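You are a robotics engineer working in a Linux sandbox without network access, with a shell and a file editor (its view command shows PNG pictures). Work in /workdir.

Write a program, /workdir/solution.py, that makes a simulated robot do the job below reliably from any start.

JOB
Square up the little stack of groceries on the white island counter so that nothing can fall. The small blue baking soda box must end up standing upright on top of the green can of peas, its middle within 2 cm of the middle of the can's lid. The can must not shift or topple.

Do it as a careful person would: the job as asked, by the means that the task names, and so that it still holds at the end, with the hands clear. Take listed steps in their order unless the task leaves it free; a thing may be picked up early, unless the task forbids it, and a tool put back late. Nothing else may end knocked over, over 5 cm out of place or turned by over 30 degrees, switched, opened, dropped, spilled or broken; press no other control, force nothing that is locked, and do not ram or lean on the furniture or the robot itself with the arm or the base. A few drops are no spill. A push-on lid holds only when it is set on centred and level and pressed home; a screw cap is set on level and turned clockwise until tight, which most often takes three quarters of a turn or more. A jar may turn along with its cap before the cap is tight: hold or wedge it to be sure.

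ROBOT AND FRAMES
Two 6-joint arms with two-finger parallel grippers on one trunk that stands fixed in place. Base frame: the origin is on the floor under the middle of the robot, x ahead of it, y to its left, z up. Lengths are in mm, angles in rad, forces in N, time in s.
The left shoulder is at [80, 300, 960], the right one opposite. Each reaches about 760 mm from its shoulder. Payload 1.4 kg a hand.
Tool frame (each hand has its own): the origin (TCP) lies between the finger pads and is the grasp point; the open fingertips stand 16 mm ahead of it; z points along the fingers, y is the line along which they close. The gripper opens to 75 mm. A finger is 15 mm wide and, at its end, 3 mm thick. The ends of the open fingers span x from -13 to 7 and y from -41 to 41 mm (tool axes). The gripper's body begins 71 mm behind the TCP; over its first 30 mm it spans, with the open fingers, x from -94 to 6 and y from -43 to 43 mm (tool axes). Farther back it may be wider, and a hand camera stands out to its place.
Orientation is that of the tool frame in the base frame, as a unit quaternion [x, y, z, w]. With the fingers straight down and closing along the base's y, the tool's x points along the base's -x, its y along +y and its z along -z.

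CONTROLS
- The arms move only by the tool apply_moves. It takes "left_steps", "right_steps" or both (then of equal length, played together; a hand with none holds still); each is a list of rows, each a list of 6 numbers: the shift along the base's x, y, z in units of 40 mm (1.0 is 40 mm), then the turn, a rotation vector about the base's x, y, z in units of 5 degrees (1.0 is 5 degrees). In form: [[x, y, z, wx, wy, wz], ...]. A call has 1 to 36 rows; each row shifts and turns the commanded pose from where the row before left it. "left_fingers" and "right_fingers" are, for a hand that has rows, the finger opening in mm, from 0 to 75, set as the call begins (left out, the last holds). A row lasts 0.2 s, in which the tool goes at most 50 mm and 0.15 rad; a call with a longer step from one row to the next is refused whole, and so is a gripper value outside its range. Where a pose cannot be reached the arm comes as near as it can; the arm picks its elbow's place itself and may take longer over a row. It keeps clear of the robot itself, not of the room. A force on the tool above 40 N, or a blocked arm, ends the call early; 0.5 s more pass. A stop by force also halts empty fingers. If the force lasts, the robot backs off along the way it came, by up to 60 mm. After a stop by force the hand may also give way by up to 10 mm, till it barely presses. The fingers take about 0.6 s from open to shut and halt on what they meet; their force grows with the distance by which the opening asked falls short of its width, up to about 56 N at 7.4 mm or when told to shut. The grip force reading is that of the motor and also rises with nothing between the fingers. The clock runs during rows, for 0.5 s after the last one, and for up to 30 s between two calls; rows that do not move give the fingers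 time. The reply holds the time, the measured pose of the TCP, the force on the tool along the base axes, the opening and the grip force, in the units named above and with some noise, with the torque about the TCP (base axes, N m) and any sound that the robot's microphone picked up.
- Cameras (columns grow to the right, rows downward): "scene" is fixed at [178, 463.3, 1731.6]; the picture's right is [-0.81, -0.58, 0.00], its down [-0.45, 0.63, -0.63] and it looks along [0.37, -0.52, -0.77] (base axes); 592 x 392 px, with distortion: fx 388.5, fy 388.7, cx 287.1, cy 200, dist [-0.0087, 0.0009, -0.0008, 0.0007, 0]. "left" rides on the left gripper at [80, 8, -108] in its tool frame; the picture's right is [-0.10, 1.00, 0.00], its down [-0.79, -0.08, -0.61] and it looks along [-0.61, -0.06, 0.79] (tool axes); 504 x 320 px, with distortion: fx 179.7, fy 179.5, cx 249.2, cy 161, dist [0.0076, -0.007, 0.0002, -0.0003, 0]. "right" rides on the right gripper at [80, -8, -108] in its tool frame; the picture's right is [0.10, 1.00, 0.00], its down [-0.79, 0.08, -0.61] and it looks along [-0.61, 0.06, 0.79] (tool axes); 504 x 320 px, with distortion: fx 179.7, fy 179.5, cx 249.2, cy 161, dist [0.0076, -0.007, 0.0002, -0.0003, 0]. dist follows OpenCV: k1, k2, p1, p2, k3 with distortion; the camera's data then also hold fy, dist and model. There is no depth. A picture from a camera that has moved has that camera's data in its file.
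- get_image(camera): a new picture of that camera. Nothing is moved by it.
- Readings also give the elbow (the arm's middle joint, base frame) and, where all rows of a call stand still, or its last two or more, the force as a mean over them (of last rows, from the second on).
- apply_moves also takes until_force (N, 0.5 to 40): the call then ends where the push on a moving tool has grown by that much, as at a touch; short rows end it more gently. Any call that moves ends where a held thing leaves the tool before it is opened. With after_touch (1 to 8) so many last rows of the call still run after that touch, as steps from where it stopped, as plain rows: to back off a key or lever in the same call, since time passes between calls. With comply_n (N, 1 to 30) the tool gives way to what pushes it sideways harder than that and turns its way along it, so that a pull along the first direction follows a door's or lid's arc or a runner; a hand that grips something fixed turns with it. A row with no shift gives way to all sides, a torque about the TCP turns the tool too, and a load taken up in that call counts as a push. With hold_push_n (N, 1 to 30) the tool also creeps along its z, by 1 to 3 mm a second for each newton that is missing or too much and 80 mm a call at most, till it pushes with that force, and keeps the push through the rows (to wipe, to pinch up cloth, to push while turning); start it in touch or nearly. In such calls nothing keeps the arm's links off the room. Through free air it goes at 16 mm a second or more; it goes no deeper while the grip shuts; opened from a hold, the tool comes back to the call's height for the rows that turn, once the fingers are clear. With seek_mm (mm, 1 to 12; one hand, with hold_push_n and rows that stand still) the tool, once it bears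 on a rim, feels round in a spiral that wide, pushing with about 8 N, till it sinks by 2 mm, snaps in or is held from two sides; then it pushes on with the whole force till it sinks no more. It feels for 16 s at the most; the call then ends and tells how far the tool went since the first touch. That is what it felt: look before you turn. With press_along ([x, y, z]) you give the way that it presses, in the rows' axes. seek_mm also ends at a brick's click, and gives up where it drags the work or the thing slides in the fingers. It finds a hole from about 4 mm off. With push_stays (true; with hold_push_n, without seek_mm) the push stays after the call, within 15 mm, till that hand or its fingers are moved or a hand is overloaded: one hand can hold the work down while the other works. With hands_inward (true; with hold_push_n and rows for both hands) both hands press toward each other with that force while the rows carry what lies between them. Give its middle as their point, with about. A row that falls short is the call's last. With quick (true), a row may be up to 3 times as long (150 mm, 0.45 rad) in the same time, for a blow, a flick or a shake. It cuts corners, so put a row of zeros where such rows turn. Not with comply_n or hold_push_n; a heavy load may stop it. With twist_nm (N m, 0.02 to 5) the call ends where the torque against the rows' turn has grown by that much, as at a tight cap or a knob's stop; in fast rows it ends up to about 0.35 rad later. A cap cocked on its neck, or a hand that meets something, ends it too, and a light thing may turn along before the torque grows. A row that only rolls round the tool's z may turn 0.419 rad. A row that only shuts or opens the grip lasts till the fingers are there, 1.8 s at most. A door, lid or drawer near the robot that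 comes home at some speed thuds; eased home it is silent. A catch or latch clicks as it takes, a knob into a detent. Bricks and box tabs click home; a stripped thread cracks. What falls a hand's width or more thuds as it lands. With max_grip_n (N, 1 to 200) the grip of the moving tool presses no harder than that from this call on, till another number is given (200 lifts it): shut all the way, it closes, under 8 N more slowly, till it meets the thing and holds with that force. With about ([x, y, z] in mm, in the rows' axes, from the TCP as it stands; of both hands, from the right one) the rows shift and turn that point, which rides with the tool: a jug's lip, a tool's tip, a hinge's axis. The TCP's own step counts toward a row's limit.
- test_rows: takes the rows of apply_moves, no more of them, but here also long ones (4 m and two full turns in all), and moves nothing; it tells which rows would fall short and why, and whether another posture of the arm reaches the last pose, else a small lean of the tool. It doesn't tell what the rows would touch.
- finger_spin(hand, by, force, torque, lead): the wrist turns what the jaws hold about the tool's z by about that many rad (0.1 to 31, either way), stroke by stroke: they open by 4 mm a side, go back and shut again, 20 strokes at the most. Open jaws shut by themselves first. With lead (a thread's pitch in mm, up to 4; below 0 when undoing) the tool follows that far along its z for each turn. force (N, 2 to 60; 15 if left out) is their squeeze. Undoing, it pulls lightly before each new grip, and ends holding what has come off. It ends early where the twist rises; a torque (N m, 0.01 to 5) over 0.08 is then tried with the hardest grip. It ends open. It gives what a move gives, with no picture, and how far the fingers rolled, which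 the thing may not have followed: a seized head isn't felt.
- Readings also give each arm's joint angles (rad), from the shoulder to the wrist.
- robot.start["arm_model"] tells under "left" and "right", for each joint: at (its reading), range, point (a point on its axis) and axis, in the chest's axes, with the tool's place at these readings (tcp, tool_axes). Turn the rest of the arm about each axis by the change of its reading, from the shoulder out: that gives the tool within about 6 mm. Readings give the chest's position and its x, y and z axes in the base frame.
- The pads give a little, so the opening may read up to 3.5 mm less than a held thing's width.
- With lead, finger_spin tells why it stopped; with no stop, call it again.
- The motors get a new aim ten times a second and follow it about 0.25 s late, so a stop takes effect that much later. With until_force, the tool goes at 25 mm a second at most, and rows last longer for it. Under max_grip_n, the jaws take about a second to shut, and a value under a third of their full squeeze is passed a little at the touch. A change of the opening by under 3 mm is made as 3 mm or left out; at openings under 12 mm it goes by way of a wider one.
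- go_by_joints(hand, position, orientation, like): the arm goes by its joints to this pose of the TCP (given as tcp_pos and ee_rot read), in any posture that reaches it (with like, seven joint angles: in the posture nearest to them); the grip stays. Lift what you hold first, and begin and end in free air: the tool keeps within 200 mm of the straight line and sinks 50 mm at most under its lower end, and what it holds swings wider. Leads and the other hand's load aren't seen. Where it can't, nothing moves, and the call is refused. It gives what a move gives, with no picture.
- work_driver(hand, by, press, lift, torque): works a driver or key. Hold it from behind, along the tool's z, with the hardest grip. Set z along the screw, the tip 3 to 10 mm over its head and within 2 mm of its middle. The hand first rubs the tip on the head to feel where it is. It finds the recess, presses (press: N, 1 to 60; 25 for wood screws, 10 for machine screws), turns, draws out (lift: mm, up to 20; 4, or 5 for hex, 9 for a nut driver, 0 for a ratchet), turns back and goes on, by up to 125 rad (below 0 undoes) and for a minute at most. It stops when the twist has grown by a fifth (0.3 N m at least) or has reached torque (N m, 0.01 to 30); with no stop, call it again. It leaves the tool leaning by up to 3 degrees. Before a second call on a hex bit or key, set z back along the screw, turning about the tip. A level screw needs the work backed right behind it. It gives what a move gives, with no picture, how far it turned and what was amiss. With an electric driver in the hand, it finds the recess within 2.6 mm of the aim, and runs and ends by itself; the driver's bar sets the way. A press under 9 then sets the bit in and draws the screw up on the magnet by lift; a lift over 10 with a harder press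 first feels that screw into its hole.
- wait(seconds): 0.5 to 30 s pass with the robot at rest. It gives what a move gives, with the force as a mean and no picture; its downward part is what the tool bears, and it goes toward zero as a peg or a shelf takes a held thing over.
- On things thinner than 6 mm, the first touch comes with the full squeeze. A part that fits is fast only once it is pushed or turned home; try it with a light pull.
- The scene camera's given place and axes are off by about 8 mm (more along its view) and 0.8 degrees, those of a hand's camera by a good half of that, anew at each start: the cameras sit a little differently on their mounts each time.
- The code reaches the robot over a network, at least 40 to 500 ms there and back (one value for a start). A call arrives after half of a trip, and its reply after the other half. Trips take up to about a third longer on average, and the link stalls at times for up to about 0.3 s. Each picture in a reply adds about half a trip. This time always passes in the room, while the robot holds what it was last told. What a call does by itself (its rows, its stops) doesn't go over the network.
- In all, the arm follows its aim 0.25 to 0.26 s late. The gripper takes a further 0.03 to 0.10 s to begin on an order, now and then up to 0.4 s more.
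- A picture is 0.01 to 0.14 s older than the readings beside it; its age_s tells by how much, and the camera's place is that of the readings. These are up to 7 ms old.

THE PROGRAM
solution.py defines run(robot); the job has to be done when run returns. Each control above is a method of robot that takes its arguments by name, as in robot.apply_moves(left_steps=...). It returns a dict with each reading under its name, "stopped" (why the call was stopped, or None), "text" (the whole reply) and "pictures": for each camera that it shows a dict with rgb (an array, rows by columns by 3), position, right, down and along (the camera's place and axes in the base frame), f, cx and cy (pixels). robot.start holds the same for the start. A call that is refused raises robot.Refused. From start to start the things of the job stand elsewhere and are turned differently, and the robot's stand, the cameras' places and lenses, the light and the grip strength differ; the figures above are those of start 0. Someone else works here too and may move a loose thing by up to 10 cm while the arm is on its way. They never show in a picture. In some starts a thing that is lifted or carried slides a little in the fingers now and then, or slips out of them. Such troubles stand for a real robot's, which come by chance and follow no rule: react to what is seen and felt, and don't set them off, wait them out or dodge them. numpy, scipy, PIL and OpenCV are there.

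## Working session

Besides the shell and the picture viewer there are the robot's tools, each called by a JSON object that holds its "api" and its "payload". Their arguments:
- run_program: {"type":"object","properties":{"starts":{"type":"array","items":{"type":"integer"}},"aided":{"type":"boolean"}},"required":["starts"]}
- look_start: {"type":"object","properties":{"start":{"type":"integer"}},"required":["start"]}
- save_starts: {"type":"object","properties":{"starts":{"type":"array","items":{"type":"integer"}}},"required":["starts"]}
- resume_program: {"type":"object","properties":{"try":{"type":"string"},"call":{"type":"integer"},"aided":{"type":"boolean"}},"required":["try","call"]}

Start 0 reads:
t: 0.0
left_tcp_pos: [397.5, 299.8, 885.3]
left_ee_rot: [0.004, 1.0, 0.003, 0.002]
left_force: [0.2, -0.9, -0.6]
left_wrist_torque: [-0.03, -0.01, -0.01]
left_width: 75.0
left_grip_force: 0.0
left_joint angles: [0.003, 0.464, 0.0, 1.628, 1.044, 1.576, -0.003]
left_elbow: [198.0, 299.0, 1196.0]
right_tcp_pos: [397.6, -301.1, 884.1]
right_ee_rot: [0.0, 1.0, 0.004, 0.001]
right_force: [0.1, -0.1, -0.4]
right_wrist_torque: [0.0, -0.05, -0.02]
right_width: 75.0
right_grip_force: 0.0
right_joint angles: [-0.005, 0.468, 0.0, 1.628, 1.044, 1.564, -0.005]
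right_elbow: [199.4, -300.9, 1196.1]
chest position: [0.0, 0.0, 959.8]
chest axes: [[1.0, 0.0, 0.0], [0.0, 1.0, 0.0], [0.0, 0.0, 1.0]]
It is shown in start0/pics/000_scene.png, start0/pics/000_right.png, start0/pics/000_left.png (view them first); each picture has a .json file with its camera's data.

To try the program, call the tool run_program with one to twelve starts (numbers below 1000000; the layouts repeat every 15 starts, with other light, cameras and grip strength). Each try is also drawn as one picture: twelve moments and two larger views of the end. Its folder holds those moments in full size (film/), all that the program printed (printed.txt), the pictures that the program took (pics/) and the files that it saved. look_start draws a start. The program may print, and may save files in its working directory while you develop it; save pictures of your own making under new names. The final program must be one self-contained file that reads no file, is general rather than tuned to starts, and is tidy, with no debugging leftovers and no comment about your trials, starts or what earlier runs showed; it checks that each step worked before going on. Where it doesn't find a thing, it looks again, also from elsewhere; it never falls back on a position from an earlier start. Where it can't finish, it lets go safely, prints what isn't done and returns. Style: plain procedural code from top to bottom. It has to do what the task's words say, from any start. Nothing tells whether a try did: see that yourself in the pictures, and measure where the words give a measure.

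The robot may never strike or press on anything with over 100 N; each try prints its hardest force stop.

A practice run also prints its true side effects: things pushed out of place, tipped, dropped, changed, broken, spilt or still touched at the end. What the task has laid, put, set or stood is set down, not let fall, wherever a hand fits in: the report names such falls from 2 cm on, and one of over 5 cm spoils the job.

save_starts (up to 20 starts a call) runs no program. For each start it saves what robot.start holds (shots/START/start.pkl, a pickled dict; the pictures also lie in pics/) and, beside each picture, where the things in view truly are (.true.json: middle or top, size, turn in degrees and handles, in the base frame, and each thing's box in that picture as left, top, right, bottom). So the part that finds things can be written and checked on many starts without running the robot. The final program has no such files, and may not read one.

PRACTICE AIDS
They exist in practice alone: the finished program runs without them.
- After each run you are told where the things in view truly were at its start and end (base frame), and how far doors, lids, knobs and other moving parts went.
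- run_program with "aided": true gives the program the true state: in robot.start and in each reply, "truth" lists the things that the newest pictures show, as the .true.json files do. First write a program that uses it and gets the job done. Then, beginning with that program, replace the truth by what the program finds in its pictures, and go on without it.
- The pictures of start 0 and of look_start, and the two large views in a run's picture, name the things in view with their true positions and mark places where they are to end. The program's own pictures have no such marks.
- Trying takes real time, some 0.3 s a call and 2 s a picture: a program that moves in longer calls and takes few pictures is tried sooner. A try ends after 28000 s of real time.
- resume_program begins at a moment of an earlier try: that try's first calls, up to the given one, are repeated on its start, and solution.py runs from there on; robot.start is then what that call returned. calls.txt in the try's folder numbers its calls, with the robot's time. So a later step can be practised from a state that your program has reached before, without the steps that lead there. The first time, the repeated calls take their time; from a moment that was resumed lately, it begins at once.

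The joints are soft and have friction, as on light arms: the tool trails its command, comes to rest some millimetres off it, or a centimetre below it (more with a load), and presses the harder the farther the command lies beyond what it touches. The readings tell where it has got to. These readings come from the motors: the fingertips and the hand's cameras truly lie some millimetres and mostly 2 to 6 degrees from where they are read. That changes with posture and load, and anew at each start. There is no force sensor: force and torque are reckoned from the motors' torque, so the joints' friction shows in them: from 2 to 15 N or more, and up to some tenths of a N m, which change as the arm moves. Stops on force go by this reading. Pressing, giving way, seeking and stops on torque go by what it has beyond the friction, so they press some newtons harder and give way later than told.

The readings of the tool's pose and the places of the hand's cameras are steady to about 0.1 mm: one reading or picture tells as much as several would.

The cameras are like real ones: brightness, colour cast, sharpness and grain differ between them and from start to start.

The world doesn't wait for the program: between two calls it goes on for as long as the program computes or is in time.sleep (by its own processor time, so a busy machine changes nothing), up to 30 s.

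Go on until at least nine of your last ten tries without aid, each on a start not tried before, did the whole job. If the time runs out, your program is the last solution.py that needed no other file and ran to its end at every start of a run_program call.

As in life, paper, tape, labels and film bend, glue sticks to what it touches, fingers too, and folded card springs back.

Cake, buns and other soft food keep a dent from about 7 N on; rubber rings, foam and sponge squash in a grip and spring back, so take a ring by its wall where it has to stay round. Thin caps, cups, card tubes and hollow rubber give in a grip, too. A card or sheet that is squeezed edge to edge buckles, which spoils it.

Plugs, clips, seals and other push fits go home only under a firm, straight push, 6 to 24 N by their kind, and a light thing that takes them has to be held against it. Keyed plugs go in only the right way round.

```bash
cd /workdir; ls -laR . | head -50; cat start0/pics/*.json; nproc; python -V; pip list 2>/dev/null | head -60
```

```text
.:
total 16
drwxr-xr-x  4 agent agent 4096 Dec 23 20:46 .
drwxr-xr-x 22 root  root  4096 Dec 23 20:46 ..
drwxr-xr-x  2 agent agent 4096 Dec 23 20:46 pics
drwxr-xr-x  3 agent agent 4096 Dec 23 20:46 start0

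./pics:
total 8
drwxr-xr-x 2 agent agent 4096 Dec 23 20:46 .
drwxr-xr-x 4 agent agent 4096 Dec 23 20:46 ..

./start0:
total 12
drwxr-xr-x 3 agent agent 4096 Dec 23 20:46 .
drwxr-xr-x 4 agent agent 4096 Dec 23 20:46 ..
drwxr-xr-x 2 agent agent 4096 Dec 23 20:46 pics

./start0/pics:
total 732
drwxr-xr-x 2 agent agent   4096 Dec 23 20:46 .
drwxr-xr-x 3 agent agent   4096 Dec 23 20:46 ..
-rw-r--r-- 1 agent agent    273 Jan  1  1970 000_left.json
-rw-r--r-- 1 agent agent 198706 Jan  1  1970 000_left.png
-rw-r--r-- 1 agent agent    273 Jan  1  1970 000_right.json
-rw-r--r-- 1 agent agent 189321 Jan  1  1970 000_right.png
-rw-r--r-- 1 agent agent    276 Jan  1  1970 000_scene.json
-rw-r--r-- 1 agent agent 335607 Jan  1  1970 000_scene.png
{"position": [318.0, 307.5, 992.9], "right": [0.1062, 0.9944, 0.0077], "down": [0.7828, -0.0884, 0.616], "along": [0.6132, -0.0594, -0.7878], "f": 179.7, "cx": 249.2, "cy": 161.0, "fy": 179.5, "dist": [0.0076, -0.007, 0.0002, -0.0003, 0], "model": "radial", "age_s": 0.024}{"position": [317.4, -309.3, 991.3], "right": [-0.097, 0.9952, 0.0072], "down": [0.7853, 0.0721, 0.6149], "along": [0.6115, 0.0653, -0.7885], "f": 179.7, "cx": 249.2, "cy": 161.0, "fy": 179.5, "dist": [0.0076, -0.007, 0.0002, -0.0003, 0], "model": "radial", "age_s": 0.026}{"position": [178.0, 463.3, 1731.6], "right": [-0.8144, -0.5802, 0.0], "down": [-0.4493, 0.6306, -0.6328], "along": [0.3672, -0.5154, -0.7743], "f": 388.5, "cx": 287.1, "cy": 200.0, "fy": 388.7, "dist": [-0.0087, 0.0009, -0.0008, 0.0007, 0], "model": "radial", "age_s": 0.118}2
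Python 3.13.15
```

View /workdir/start0/pics/000_scene.png

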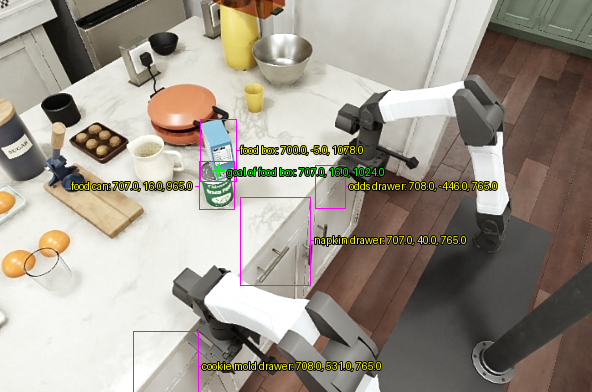

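View /workdir/start0/pics/000_right.png

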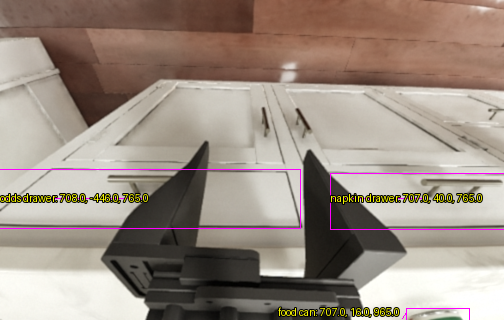

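View /workdir/start0/pics/000_left.png

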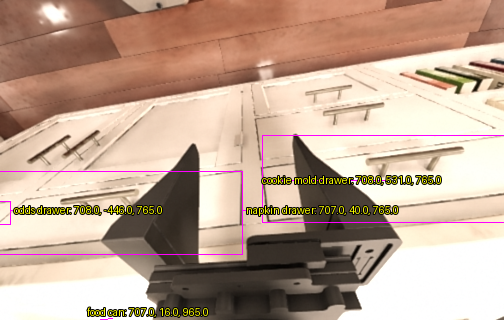

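{"api": "save_starts", "payload": {"starts": [0,1,2,3,4,5,6,7,8,9,10,11,12,13,14,15,16,17,18,19]}}

```text
shots/0: start.pkl, pics/000_scene.true.json, pics/000_right.true.json, pics/000_left.true.json
shots/1: start.pkl, pics/000_scene.true.json, pics/000_right.true.json, pics/000_left.true.json
shots/2: start.pkl, pics/000_scene.true.json, pics/000_right.true.json, pics/000_left.true.json
shots/3: start.pkl, pics/000_scene.true.json, pics/000_right.true.json, pics/000_left.true.json
shots/4: start.pkl, pics/000_scene.true.json, pics/000_right.true.json, pics/000_left.true.json
shots/5: start.pkl, pics/000_scene.true.json, pics/000_right.true.json, pics/000_left.true.json
shots/6: start.pkl, pics/000_scene.true.json, pics/000_right.true.json, pics/000_left.true.json
shots/7: start.pkl, pics/000_scene.true.json, pics/000_right.true.json, pics/000_left.true.json
shots/8: start.pkl, pics/000_scene.true.json, pics/000_right.true.json, pics/000_left.true.json
shots/9: start.pkl, pics/000_scene.true.json, pics/000_right.true.json, pics/000_left.true.json
shots/10: start.pkl, pics/000_scene.true.json, pics/000_right.true.json, pics/000_left.true.json
shots/11: start.pkl, pics/000_scene.true.json, pics/000_right.true.json, pics/000_left.true.json
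shots/12: start.pkl, pics/000_scene.true.json, pics/000_right.true.json, pics/000_left.true.json
shots/13: start.pkl, pics/000_scene.true.json, pics/000_right.true.json, pics/000_left.true.json
shots/14: start.pkl, pics/000_scene.true.json, pics/000_right.true.json, pics/000_left.true.json
shots/15: start.pkl, pics/000_scene.true.json, pics/000_right.true.json, pics/000_left.true.json
shots/16: start.pkl, pics/000_scene.true.json, pics/000_right.true.json, pics/000_left.true.json
shots/17: start.pkl, pics/000_scene.true.json, pics/000_right.true.json, pics/000_left.true.json
shots/18: start.pkl, pics/000_scene.true.json, pics/000_right.true.json, pics/000_left.true.json
shots/19: start.pkl, pics/000_scene.true.json, pics/000_right.true.json, pics/000_left.true.json
```

```bash
cd /workdir; ls -R shots | head -40; cat shots/0/pics/*scene.true.json; python -c "
import numpy, scipy, cv2, PIL; print(numpy.__version__, scipy.__version__, cv2.__version__, PIL.__version__)
import pickle
d=pickle.load(open('shots/0/start.pkl','rb'))
for k,v in d.items():
    if k!='pictures': print(k, v)
for k,v in d['pictures'].items(): print(k,{a:(b if a!='rgb' else b.shape) for a,b in v.items()})
"; python -c "import matplotlib; print(matplotlib.__version__)"; python -c "import torch"; python -c "import sklearn"
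```

```text
shots:
0
1
10
11
12
13
14
15
16
17
18
19
2
3
4
5
6
7
8
9

shots/0:
pics
start.pkl

shots/0/pics:
000_left.json
000_left.png
000_left.true.json
000_right.json
000_right.png
000_right.true.json
000_scene.json
000_scene.png
000_scene.true.json

shots/1:
pics
start.pkl
{"time_s": 0.0, "things": [{"name": "food box", "centre": [700.0, -5.0, 1078.0], "size": [85.0, 50.0, 115.0], "yaw": -32.0, "tilt": 0, "foot_top_z": [1021.0, 1136.0], "box": [200, 119, 236, 181]}, {"name": "food can", "centre": [707.0, 16.0, 965.0], "size": [75.0, 75.0, 111.0], "yaw": -122.0, "tilt": 0, "foot_top_z": [910.0, 1021.0], "box": [199, 161, 234, 209]}, {"name": "odds drawer", "centre": [708.0, -446.0, 765.0], "handles": [[511.0, -446.0, 784.0]], "moves": "slides", "axis": [-1.0, 0.0, 0.0], "now": 0.0, "shut_open": [0.0, 316.0], "box": [315, 165, 345, 208]}, {"name": "cookie mold drawer", "centre": [708.0, 531.0, 765.0], "handles": [[511.0, 531.0, 784.0]], "moves": "slides", "axis": [-1.0, 0.0, 0.0], "now": 0.0, "shut_open": [0.0, 316.0], "box": [133, 331, 198, 404]}, {"name": "napkin drawer", "centre": [707.0, 40.0, 765.0], "handles": [[511.0, 40.0, 784.0]], "moves": "slides", "axis": [-1.0, 0.0, 0.0], "now": 0.0, "shut_open": [0.0, 316.0], "box": [240, 197, 310, 285]}]}2.3.5 1.16.1 4.12.0 12.3.0
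stopped None
text t: 0.0
left_tcp_pos: [397.5, 299.8, 885.3]
left_ee_rot: [0.004, 1.0, 0.003, 0.002]
left_force: [0.2, -0.9, -0.6]
left_wrist_torque: [-0.03, -0.01, -0.01]
left_width: 75.0
left_grip_force: 0.0
left_joint angles: [0.003, 0.464, 0.0, 1.628, 1.044, 1.576, -0.003]
left_elbow: [198.0, 299.0, 1196.0]
right_tcp_pos: [397.6, -301.1, 884.1]
right_ee_rot: [0.0, 1.0, 0.004, 0.001]
right_force: [0.1, -0.1, -0.4]
right_wrist_torque: [0.0, -0.05, -0.02]
right_width: 75.0
right_grip_force: 0.0
right_joint angles: [-0.005, 0.468, 0.0, 1.628, 1.044, 1.564, -0.005]
right_elbow: [199.4, -300.9, 1196.1]
chest position: [0.0, 0.0, 959.8]
chest axes: [[1.0, 0.0, 0.0], [0.0, 1.0, 0.0], [0.0, 0.0, 1.0]]
t 0.0
left_tcp_pos [397.5, 299.8, 885.3]
left_ee_rot [0.004, 1.0, 0.003, 0.002]
left_force [0.2, -0.9, -0.6]
left_wrist_torque [-0.03, -0.01, -0.01]
left_width 75.0
left_grip_force 0.0
left_joint angles [0.003, 0.464, 0.0, 1.628, 1.044, 1.576, -0.003]
left_elbow [198.0, 299.0, 1196.0]
right_tcp_pos [397.6, -301.1, 884.1]
right_ee_rot [0.0, 1.0, 0.004, 0.001]
right_force [0.1, -0.1, -0.4]
right_wrist_torque [0.0, -0.05, -0.02]
right_width 75.0
right_grip_force 0.0
right_joint angles [-0.005, 0.468, 0.0, 1.628, 1.044, 1.564, -0.005]
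right_elbow [199.4, -300.9, 1196.1]
chest position [0.0, 0.0, 959.8]
chest axes [[1.0, 0.0, 0.0], [0.0, 1.0, 0.0], [0.0, 0.0, 1.0]]
arm_model {'left': {'at': [0.00419, 0.46513, 0.0, 1.62804, 1.04441, 1.57673, -0.00419], 'range': [[-2.58309, 3.01942], [-1.53589, 2.05949], [0.0, 0.0], [0.03491, 3.05433], [-1.53589, 1.53589], [0.03491, 3.10669], [-2.05949, 2.05949]], 'point': [[60.0, 300.0, -40.9], [80.0, 299.9, 0.0], [80.0, 299.9, 0.0], [198.4, 299.4, 236.0], [440.7, 298.4, 165.7], [480.5, 298.2, 91.9], [441.1, 298.6, 56.4]], 'axis': [[0.0, 0.0, -1.0], [0.0042, 1.0, 0.0], [0.0, 0.0, 0.0], [0.0042, 1.0, 0.0], [0.0042, 1.0, 0.0], [1.0, -0.0042, 0.004], [-0.0041, -0.0059, 1.0]], 'slides': [False, False, False, False, False, False, False], 'tcp': [397.6, 299.7, -74.8], 'tool_axes': [[-1.0, 0.0085, -0.004], [0.0085, 0.9999, 0.0059], [0.0041, 0.0059, -1.0]]}, 'right': {'at': [-0.00559, 0.46827, 0.0, 1.62857, 1.04353, 1.56469, -0.00559], 'range': [[-2.58309, 3.01942], [-1.53589, 2.05949], [0.0, 0.0], [0.03491, 3.05433], [-1.53589, 1.53589], [0.03491, 3.10669], [-2.05949, 2.05949]], 'point': [[60.0, -300.0, -40.9], [80.0, -300.1, 0.0], [80.0, -300.1, 0.0], [199.2, -300.8, 235.6], [441.1, -302.1, 164.4], [480.7, -302.3, 90.5], [441.3, -301.9, 55.1]], 'axis': [[0.0, 0.0, 1.0], [0.0056, 1.0, 0.0], [0.0, 0.0, 0.0], [0.0056, 1.0, 0.0], [0.0056, 1.0, 0.0], [-1.0, 0.0056, -0.0012], [0.0012, 0.0061, -1.0]], 'slides': [False, False, False, False, False, False, False], 'tcp': [397.4, -301.1, -75.9], 'tool_axes': [[-1.0, 0.0, -0.0012], [0.0, 1.0, 0.0061], [0.0012, 0.0061, -1.0]]}}
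scene {'position': array([ 178. ,  463.3, 1731.6]), 'right': array([-0.8144, -0.5802,  0.    ]), 'down': array([-0.4493,  0.6306, -0.6328]), 'along': array([ 0.3672, -0.5154, -0.7743]), 'f': 388.5, 'cx': 287.1, 'cy': 200.0, 'fy': 388.7, 'dist': array([-0.0087,  0.0009, -0.0008,  0.0007,  0.    ]), 'model': 'radial', 'age_s': 0.118, 'rgb': (392, 592, 3)}
right {'position': array([ 317.4, -309.3,  991.3]), 'right': array([-0.097 ,  0.9952,  0.0072]), 'down': array([0.7853, 0.0721, 0.6149]), 'along': array([ 0.6115,  0.0653, -0.7885]), 'f': 179.7, 'cx': 249.2, 'cy': 161.0, 'fy': 179.5, 'dist': array([ 0.0076, -0.007 ,  0.0002, -0.0003,  0.    ]), 'model': 'radial', 'age_s': 0.026, 'rgb': (320, 504, 3)}
left {'position': array([318. , 307.5, 992.9]), 'right': array([0.1062, 0.9944, 0.0077]), 'down': array([ 0.7828, -0.0884,  0.616 ]), 'along': array([ 0.6132, -0.0594, -0.7878]), 'f': 179.7, 'cx': 249.2, 'cy': 161.0, 'fy': 179.5, 'dist': array([ 0.0076, -0.007 ,  0.0002, -0.0003,  0.    ]), 'model': 'radial', 'age_s': 0.024, 'rgb': (320, 504, 3)}Traceback (most recent call last):
  File "<string>", line 1, in <module>
    import matplotlib; print(matplotlib.__version__)
    ^^^^^^^^^^^^^^^^^
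ModuleNotFoundError: No module named 'matplotlib'
Traceback (most recent call last):
  File "<string>", line 1, in <module>
    import torch
ModuleNotFoundError: No module named 'torch'
Traceback (most recent call last):
  File "<string>", line 1, in <module>
    import sklearn
ModuleNotFoundError: No module named 'sklearn'
```

```bash
cd /workdir; mkdir -p dev; cat > dev/sheet.py <<'E'
import pickle, json, numpy as np, cv2
ims=[];crops=[]
for s in range(20):
    d=pickle.load(open(f'shots/{s}/start.pkl','rb'))
    t=json.load(open(f'shots/{s}/pics/000_scene.true.json'))['things']
    T={x['name']:x for x in t}
    b=T['food box'];c=T['food can']
    p=d['pictures']['scene']
    print(s,b['centre'],b['size'],b['yaw'],b['tilt'],'|',c['centre'],c['size'],c['yaw'],c['foot_top_z'],'|',np.subtract(b['centre'],c['centre'])[:2],p['position'],p['along'],p['f'],[ (x['name'],x.get('handles')) for x in t if 'food' not in x['name']][:1], d['left_tcp_pos'], d['chest position'])
    im=p['rgb'][:,:,::-1].copy()
    cx=(c['box'][0]+c['box'][2])//2; cy=(c['box'][3]+b['box'][1])//2
    cr=cv2.getRectSubPix(im,(100,130),(cx,cy)); cr=cv2.resize(cr,None,fx=3,fy=3,interpolation=cv2.INTER_CUBIC)
    cv2.putText(cr,str(s),(5,20),0,0.7,(0,0,255),2)
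    crops.append(cr)
    cv2.putText(im,str(s),(5,20),0,0.7,(0,0,255),2)
    ims.append(im)
cv2.imwrite('dev/a.png',np.vstack([np.hstack(ims[i:i+3]) for i in range(0,9,3)]))
cv2.imwrite('dev/b.png',np.vstack([np.hstack(ims[i:i+3]) for i in range(9,18,3)]))
cv2.imwrite('dev/c.png',np.vstack([np.hstack(crops[i:i+5]) for i in range(0,20,5)]))
E
python dev/sheet.py
```

```text
0 [700.0, -5.0, 1078.0] [85.0, 50.0, 115.0] -32.0 0 | [707.0, 16.0, 965.0] [75.0, 75.0, 111.0] -122.0 [910.0, 1021.0] | [ -7. -21.] [ 178.   463.3 1731.6] [ 0.3672 -0.5154 -0.7743] 388.5 [('odds drawer', [[511.0, -446.0, 784.0]])] [397.5, 299.8, 885.3] [0.0, 0.0, 959.8]
1 [662.0, -120.0, 1078.0] [85.0, 50.0, 115.0] 111.0 0 | [644.0, -132.0, 965.0] [75.0, 75.0, 111.0] 21.0 [910.0, 1021.0] | [18. 12.] [  43.9 -418.9 1664.7] [ 0.5268  0.459  -0.7154] 425.4 [('odds drawer', [[511.0, -446.0, 784.0]])] [398.0, 299.4, 886.4] [-0.1, 0.0, 960.1]
2 [646.0, 3.0, 1078.0] [85.0, 50.0, 115.0] 114.0 0 | [629.0, -10.0, 965.0] [75.0, 75.0, 111.0] 24.0 [910.0, 1021.0] | [17. 13.] [ 257.1 -448.6 1787. ] [ 0.262   0.4714 -0.8421] 425.9 [('odds drawer', [[511.0, -396.0, 784.0]])] [398.2, 301.6, 886.2] [0.1, 0.0, 960.1]
3 [677.0, 32.0, 1078.0] [85.0, 50.0, 115.0] 30.0 0 | [662.0, 48.0, 965.0] [75.0, 75.0, 111.0] -60.0 [910.0, 1021.0] | [ 15. -16.] [ 234.8 -460.1 1767.8] [ 0.3017  0.5063 -0.8078] 388.5 [('odds drawer', [[511.0, -396.0, 784.0]])] [399.1, 298.1, 885.5] [0.1, 0.0, 960.1]
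4 [657.0, 17.0, 1078.0] [85.0, 50.0, 115.0] -28.0 0 | [663.0, 38.0, 965.0] [75.0, 75.0, 111.0] -119.0 [910.0, 1021.0] | [ -6. -21.] [  59.   922.4 1712.7] [ 0.3915 -0.7333 -0.5558] 535.3 [('cookie mold drawer', [[511.0, 481.0, 784.0]])] [397.1, 297.4, 885.5] [-0.1, 0.2, 960.0]
5 [642.0, -59.0, 1078.0] [85.0, 50.0, 115.0] 12.0 0 | [633.0, -39.0, 965.0] [75.0, 75.0, 111.0] -79.0 [910.0, 1021.0] | [  9. -20.] [ 272.  -640.3 2098.2] [ 0.1868  0.4634 -0.8663] 535.3 [('odds drawer', [[511.0, -396.0, 784.0]])] [397.7, 299.4, 885.6] [0.1, 0.1, 960.1]
6 [713.0, 29.0, 1078.0] [85.0, 50.0, 115.0] 44.0 0 | [695.0, 41.0, 965.0] [75.0, 75.0, 111.0] -46.0 [910.0, 1021.0] | [ 18. -12.] [1064.4  847.8 1847. ] [-0.4356 -0.6505 -0.6221] 535.3 [('odds drawer', [[511.0, -396.0, 784.0]])] [396.7, 301.8, 885.2] [0.1, 0.1, 960.1]
7 [700.0, 82.0, 1078.0] [85.0, 50.0, 115.0] 31.0 0 | [685.0, 98.0, 965.0] [75.0, 75.0, 111.0] -59.0 [910.0, 1021.0] | [ 15. -16.] [ 449.   580.4 1746.3] [ 0.1572 -0.6647 -0.7304] 535.3 [('odds drawer', [[511.0, -446.0, 784.0]])] [398.4, 300.0, 884.4] [0.1, 0.1, 960.0]
8 [710.0, -45.0, 1078.0] [85.0, 50.0, 115.0] -43.0 0 | [721.0, -26.0, 965.0] [75.0, 75.0, 111.0] -133.0 [910.0, 1021.0] | [-11. -19.] [ 237.6 -449.7 1779.9] [ 0.3236  0.4687 -0.822 ] 402.0 [('cookie mold drawer', [[561.0, 481.0, 784.0]])] [397.2, 300.1, 885.3] [-0.2, 0.1, 959.8]
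9 [690.0, -56.0, 1078.0] [85.0, 50.0, 115.0] 147.0 0 | [683.0, -77.0, 965.0] [75.0, 75.0, 111.0] 57.0 [910.0, 1021.0] | [ 7. 21.] [  98.1 -802.8 1899.5] [ 0.3425  0.6151 -0.7102] 535.3 [('odds drawer', [[511.0, -446.0, 784.0]])] [398.8, 300.6, 885.9] [-0.0, -0.0, 960.0]
10 [680.0, -47.0, 1078.0] [85.0, 50.0, 115.0] -72.0 0 | [699.0, -36.0, 965.0] [75.0, 75.0, 111.0] -162.0 [910.0, 1021.0] | [-19. -11.] [ 177.8 -422.4 1765.4] [ 0.3676  0.4575 -0.8097] 403.6 [('cookie mold drawer', [[511.0, 481.0, 784.0]])] [398.7, 301.0, 884.7] [-0.1, -0.0, 959.9]
11 [734.0, 1.0, 1078.0] [85.0, 50.0, 115.0] 103.0 0 | [714.0, -9.0, 965.0] [75.0, 75.0, 111.0] 13.0 [910.0, 1021.0] | [20. 10.] [ 167.9  534.9 1662. ] [ 0.382  -0.601  -0.7021] 373.6 [('odds drawer', [[561.0, -396.0, 784.0]])] [396.5, 300.2, 885.4] [-0.1, 0.1, 960.0]
12 [656.0, 31.0, 1078.0] [85.0, 50.0, 115.0] -40.0 0 | [666.0, 51.0, 965.0] [75.0, 75.0, 111.0] -130.0 [910.0, 1021.0] | [-10. -20.] [ 181.7 -454.  1742.4] [ 0.3483  0.5183 -0.7811] 381.3 [('odds drawer', [[511.0, -446.0, 784.0]])] [397.5, 300.2, 884.8] [-0.1, 0.1, 960.0]
13 [651.0, -60.0, 1078.0] [85.0, 50.0, 115.0] -82.0 0 | [671.0, -52.0, 965.0] [75.0, 75.0, 111.0] -172.0 [910.0, 1021.0] | [-20.  -8.] [ 105.9 -590.8 1549.9] [ 0.4572  0.6634 -0.5923] 381.6 [('odds drawer', [[511.0, -396.0, 784.0]])] [397.6, 301.5, 885.6] [-0.0, -0.0, 960.1]
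14 [688.0, -2.0, 1078.0] [85.0, 50.0, 115.0] 46.0 0 | [669.0, 9.0, 965.0] [75.0, 75.0, 111.0] -44.0 [910.0, 1021.0] | [ 19. -11.] [ 190.1 -847.3 1898.7] [ 0.2741  0.6593 -0.7002] 535.3 [('odds drawer', [[511.0, -446.0, 784.0]])] [398.4, 300.0, 884.5] [-0.0, -0.0, 960.1]
15 [700.0, -5.0, 1078.0] [85.0, 50.0, 115.0] -32.0 0 | [707.0, 16.0, 965.0] [75.0, 75.0, 111.0] -122.0 [910.0, 1021.0] | [ -7. -21.] [  67.3  561.6 1530.8] [ 0.4963 -0.6572 -0.5673] 372.1 [('odds drawer', [[511.0, -446.0, 784.0]])] [397.5, 297.9, 885.0] [-0.1, -0.3, 960.0]
16 [662.0, -120.0, 1078.0] [85.0, 50.0, 115.0] 111.0 0 | [644.0, -132.0, 965.0] [75.0, 75.0, 111.0] 21.0 [910.0, 1021.0] | [18. 12.] [ 218.7 -976.7 1735.7] [ 0.2687  0.7616 -0.5897] 535.3 [('odds drawer', [[511.0, -446.0, 784.0]])] [397.4, 299.5, 885.3] [0.0, -0.1, 960.2]
17 [646.0, 3.0, 1078.0] [85.0, 50.0, 115.0] 114.0 0 | [629.0, -10.0, 965.0] [75.0, 75.0, 111.0] 24.0 [910.0, 1021.0] | [17. 13.] [  75.6 -530.6 2093.1] [ 0.3137  0.4183 -0.8524] 535.3 [('odds drawer', [[511.0, -396.0, 784.0]])] [398.4, 300.6, 885.8] [0.0, 0.0, 960.2]
18 [677.0, 32.0, 1078.0] [85.0, 50.0, 115.0] 30.0 0 | [662.0, 48.0, 965.0] [75.0, 75.0, 111.0] -60.0 [910.0, 1021.0] | [ 15. -16.] [  34.4 -628.6 2005.5] [ 0.3656  0.5133 -0.7765] 535.3 [('odds drawer', [[511.0, -396.0, 784.0]])] [399.4, 302.6, 885.6] [0.1, 0.2, 959.9]
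19 [657.0, 17.0, 1078.0] [85.0, 50.0, 115.0] -28.0 0 | [663.0, 38.0, 965.0] [75.0, 75.0, 111.0] -119.0 [910.0, 1021.0] | [ -6. -21.] [  76.9 -521.3 1604.7] [ 0.4662  0.6098 -0.641 ] 372.0 [('cookie mold drawer', [[511.0, 481.0, 784.0]])] [397.3, 303.1, 885.2] [-0.0, 0.1, 960.0]
```

View /workdir/dev/a.png

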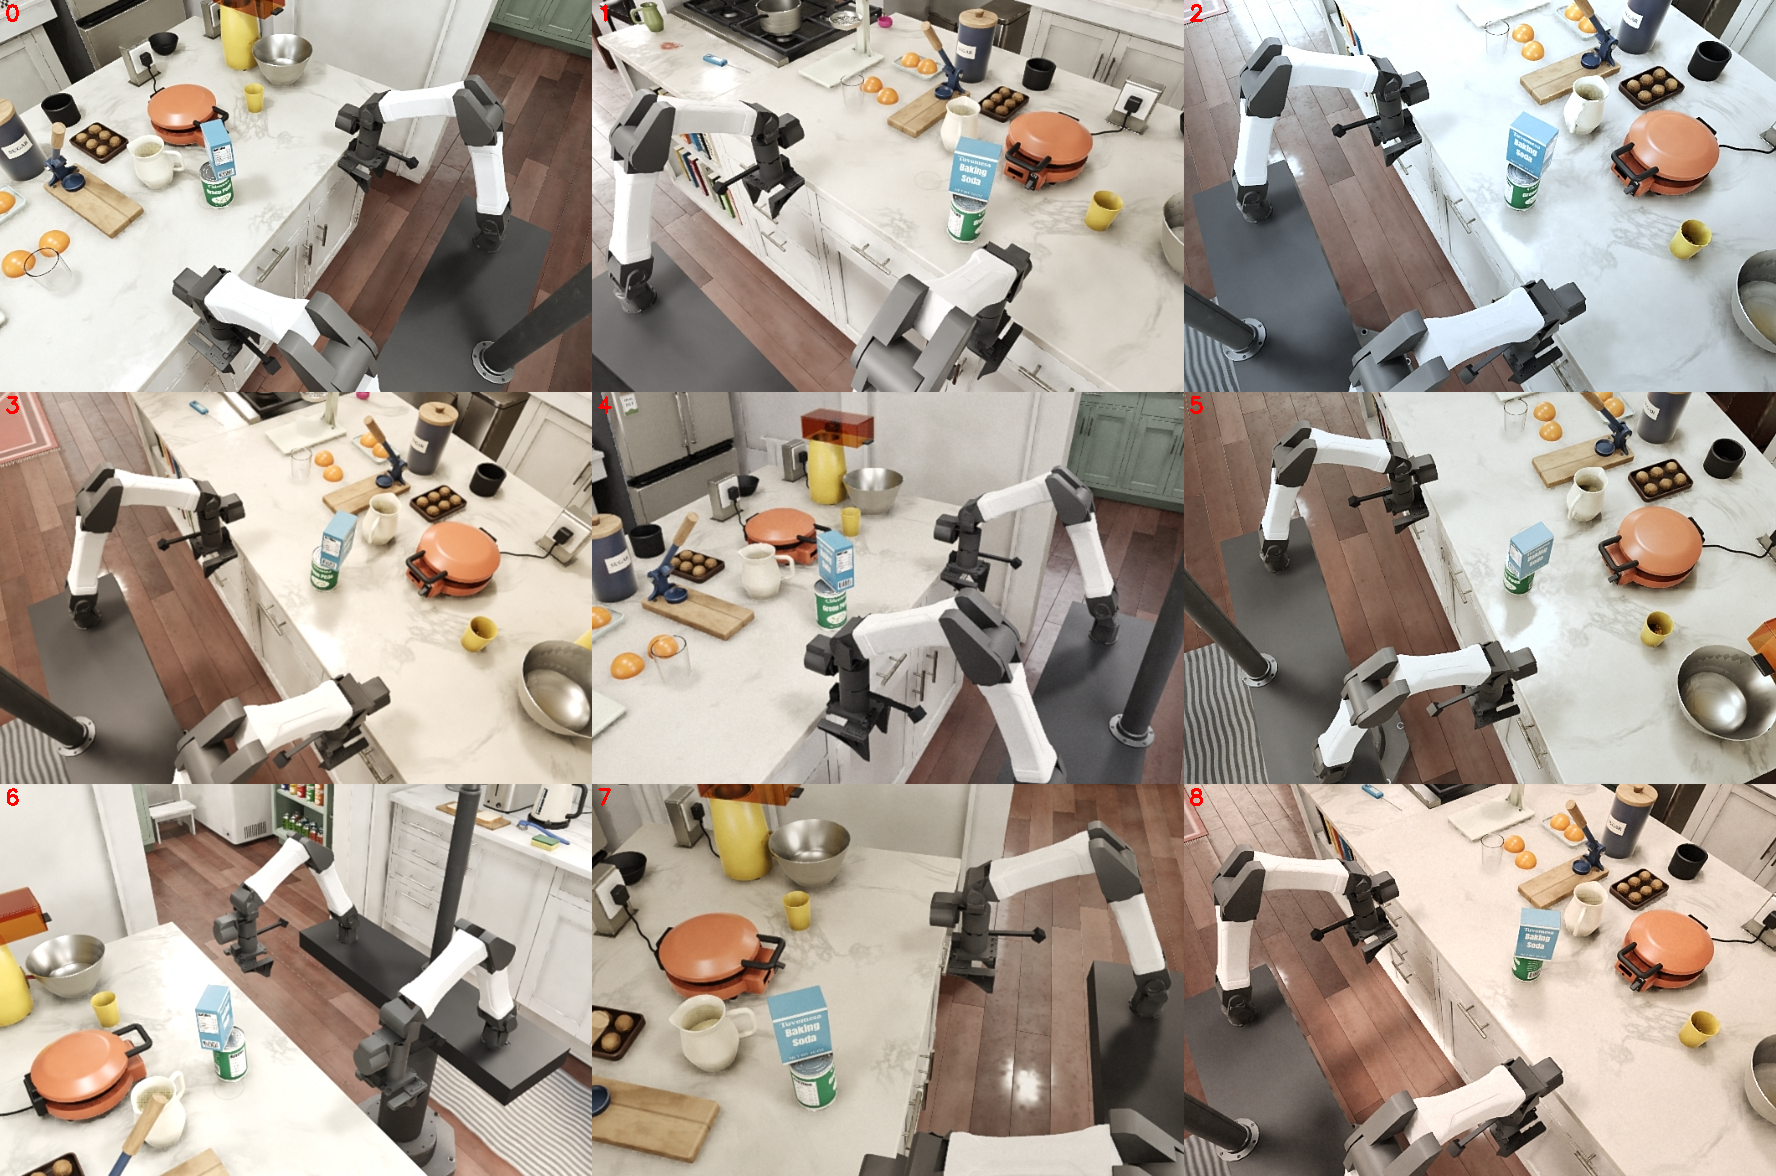

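View /workdir/dev/c.png

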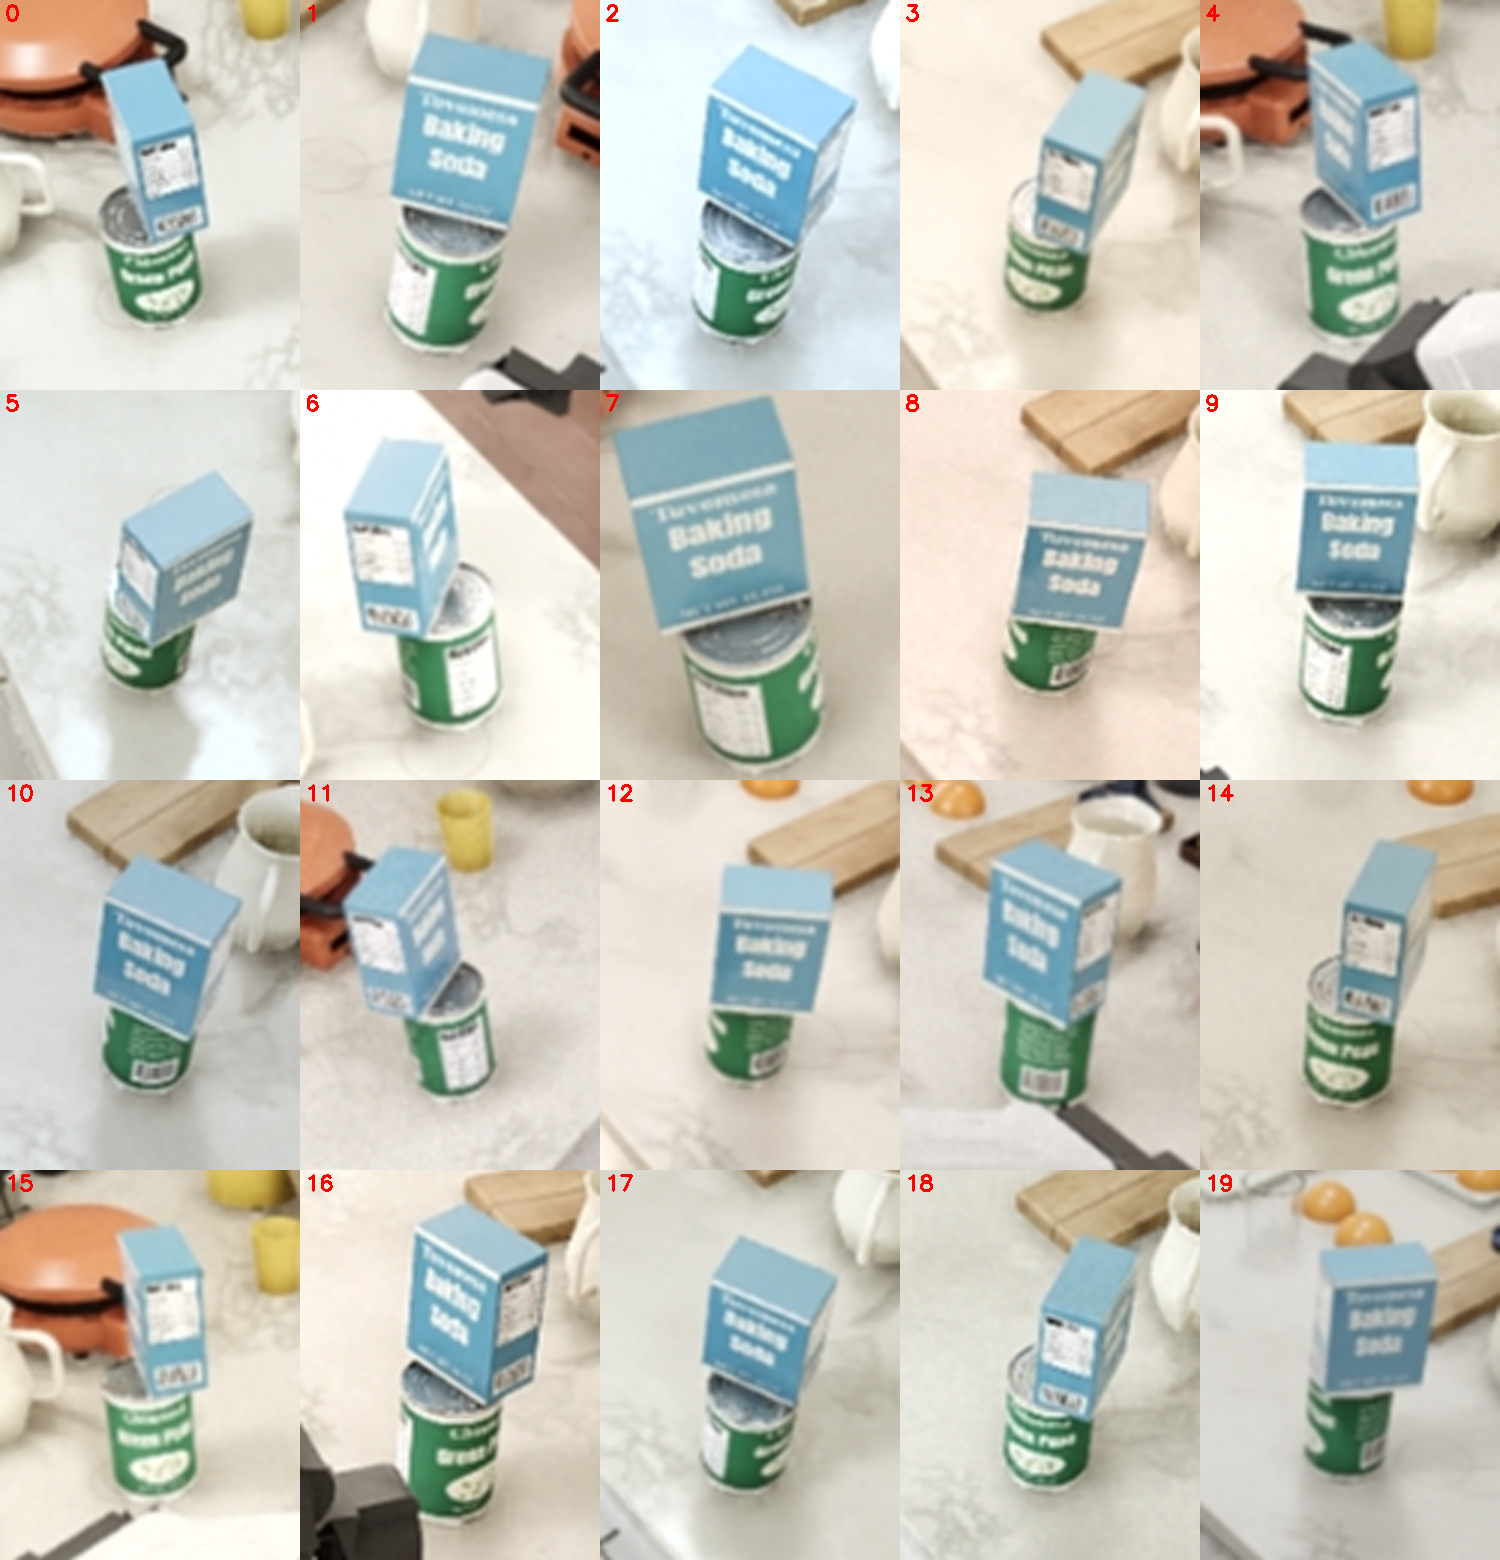

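```bash
cd /workdir; cat > dev/reach.py <<'E'
import pickle, json, numpy as np
from scipy.spatial.transform import Rotation as Rot
def tool_axes(yaw,pitch):
    z=np.array([np.cos(yaw)*np.cos(pitch),np.sin(yaw)*np.cos(pitch),-np.sin(pitch)])
    y=np.array([-np.sin(yaw),np.cos(yaw),0]); return np.column_stack([np.cross(y,z),y,z])
def reach(side,p,R):
    P5=p-166.5*R[:,2]-43.5*R[:,0]
    h=P5[:2]-[60,300*side]; r=np.linalg.norm(h); u=h/r
    d=np.array([R[:2,2]@u,R[2,2]]); d/=np.linalg.norm(d)
    w=np.array([r-20,P5[2]-960])-73.8*d
    return np.linalg.norm(w)
for s in range(15):
    T={x['name']:x for x in json.load(open(f'shots/{s}/pics/000_scene.true.json'))['things']}
    b=T['food box'];c=np.array(b['centre'],float); out=[]
    for zg,back in ((1085,0),(1085,22),(1050,22)):
      res=[]
      for side in (1,-1):
        for flip in (0,180,-180):
            ya=b['yaw']+flip
            if abs(ya)>110: continue
            a=np.array([np.cos(np.radians(ya)),np.sin(np.radians(ya)),0])
            p=c-back*a; p[2]=zg
            for mis in range(0,60):
                ok=[(reach(side,p,tool_axes(np.radians(ya+sg*mis),0)),sg) for sg in (1,-1)]
                if min(ok)[0]<505: res.append((mis,round(min(ok)[0]),side,ya)); break
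      out.append(min(res))
    print(s,b['centre'],b['yaw'],out)
E
python dev/reach.py
```

```text
0 [700.0, -5.0, 1078.0] -32.0 [(0, 481, 1, -32.0), (0, 460, 1, -32.0), (0, 449, 1, -32.0)]
1 [662.0, -120.0, 1078.0] 111.0 [(24, 504, -1, -69.0), (10, 505, 1, -69.0), (4, 504, 1, -69.0)]
2 [646.0, 3.0, 1078.0] 114.0 [(0, 475, 1, -66.0), (0, 462, 1, -66.0), (0, 451, 1, -66.0)]
3 [677.0, 32.0, 1078.0] 30.0 [(0, 472, -1, 30.0), (0, 451, -1, 30.0), (0, 439, -1, 30.0)]
4 [657.0, 17.0, 1078.0] -28.0 [(0, 435, 1, -28.0), (0, 414, 1, -28.0), (0, 402, 1, -28.0)]
5 [642.0, -59.0, 1078.0] 12.0 [(0, 410, -1, 12.0), (0, 390, -1, 12.0), (0, 377, -1, 12.0)]
6 [713.0, 29.0, 1078.0] 44.0 [(5, 505, -1, 44.0), (0, 490, -1, 44.0), (0, 479, -1, 44.0)]
7 [700.0, 82.0, 1078.0] 31.0 [(6, 503, 1, 31.0), (0, 493, -1, 31.0), (0, 482, -1, 31.0)]
8 [710.0, -45.0, 1078.0] -43.0 [(12, 505, 1, -43.0), (0, 492, 1, -43.0), (0, 481, 1, -43.0)]
9 [690.0, -56.0, 1078.0] 147.0 [(0, 493, 1, -33.0), (0, 473, 1, -33.0), (0, 462, 1, -33.0)]
10 [680.0, -47.0, 1078.0] -72.0 [(15, 504, 1, -72.0), (8, 504, 1, -72.0), (3, 503, 1, -72.0)]Traceback (most recent call last):
  File "/workdir/dev/reach.py", line 26, in <module>
    out.append(min(res))
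               ~~~^^^^^
ValueError: min() iterable argument is empty
```

View /workdir/dev/b.png

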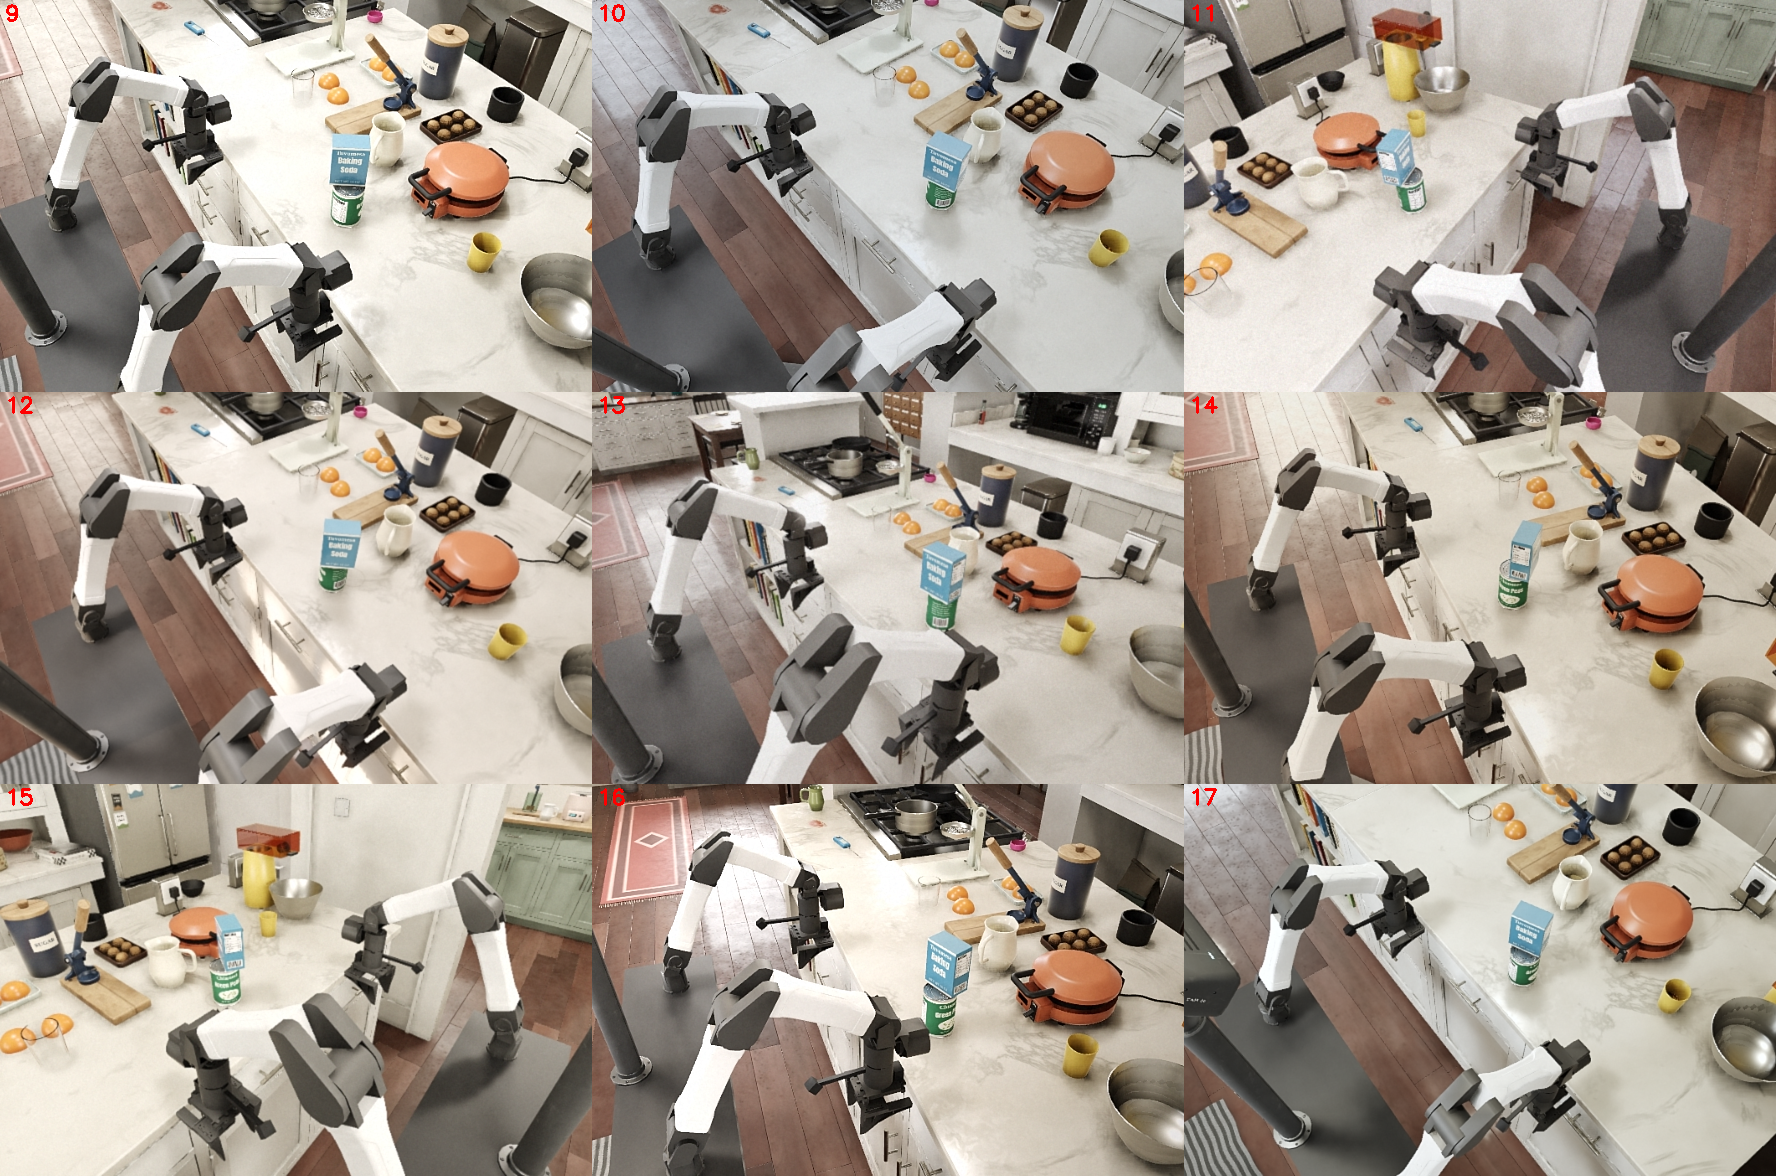

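```bash
cd /workdir; cat > solution.py <<'E'
import numpy as np, pickle
from scipy.spatial.transform import Rotation as Rot
np.set_printoptions(precision=1, suppress=True, linewidth=200)
def tool_axes(yaw,pitch):
    z=np.array([np.cos(yaw)*np.cos(pitch),np.sin(yaw)*np.cos(pitch),-np.sin(pitch)])
    y=np.array([-np.sin(yaw),np.cos(yaw),0]); return np.column_stack([np.cross(y,z),y,z])
def run(robot):
    last=robot.start
    T={x['name']:x for x in last['truth']} if isinstance(last['truth'],list) else last['truth']
    print(last['truth'])
    b=T['food box']; c=np.array(b['centre'],float); can=np.array(T['food can']['centre'],float)
    yaw=np.radians(b['yaw']); hand='left'
    cmd=[np.array(last[hand+'_tcp_pos'],float),Rot.from_quat(last[hand+'_ee_rot']).as_matrix()]
    def go(p,R,step=30,n=None,hold=0,**kw):
        d=p-cmd[0]; w=Rot.from_matrix(R@cmd[1].T).as_rotvec()
        n=n or int(max(1,np.ceil(np.linalg.norm(d)/step),np.ceil(np.linalg.norm(w)/0.12)))
        rows=[list(d/n/40)+list(np.degrees(w)/n/5)]*n+[[0]*6]*hold
        r=robot.apply_moves(**{hand+'_steps':rows},**kw)
        cmd[0]=p;cmd[1]=R
        e=Rot.from_matrix(Rot.from_quat(r[hand+'_ee_rot']).as_matrix()@R.T).as_rotvec()
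        print('t',r['t'],'cmd',p,'err',np.array(r[hand+'_tcp_pos'])-p,np.degrees(e),'F',r[hand+'_force'],r[hand+'_wrist_torque'],'w',r[hand+'_width'],r[hand+'_grip_force'],r['stopped'],list(r['pictures']))
        if 'truth' in r: print('    ',[(x['name'],x['centre'],x['yaw'],x['tilt']) for x in r['truth'] if 'food' in x['name']])
        return r
    a=np.array([np.cos(yaw),np.sin(yaw),0])
    r=go(cmd[0]+[0,0,120],cmd[1]); print(r['text']); print(r.keys())
    r=go(np.array([480,200,1100.]),tool_axes(yaw,np.radians(45)))
    robot.get_image(camera=hand)
    r=go(c-a*140+[0,0,20],tool_axes(yaw,np.radians(25)))
    robot.get_image(camera=hand)
    r=go(c-a*120,tool_axes(yaw,np.radians(10)))
    robot.get_image(camera=hand)
    r=go(c-a*80,tool_axes(yaw,np.radians(0)))
    r=robot.get_image(camera=hand); print(r.keys(), r['text'])
    robot.get_image(camera='scene')
    for k in range(3): go(cmd[0],cmd[1])
    for k in range(5): go(cmd[0]+[0,0,2],cmd[1])
    for k in range(5): go(cmd[0]+[0,0,-2],cmd[1])
    for k in range(5): go(cmd[0]+[0,2,0],cmd[1])
    for k in range(5): go(cmd[0]+[0,-2,0],cmd[1])
    for k in range(5): go(cmd[0]+[-2,0,0],cmd[1])
    for k in range(5): go(cmd[0]+[2,0,0],cmd[1])
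    print(robot.test_rows(left_steps=[[1,0,0,0,0,0]]*10)['text'])
E
```

```text
(no output)
```

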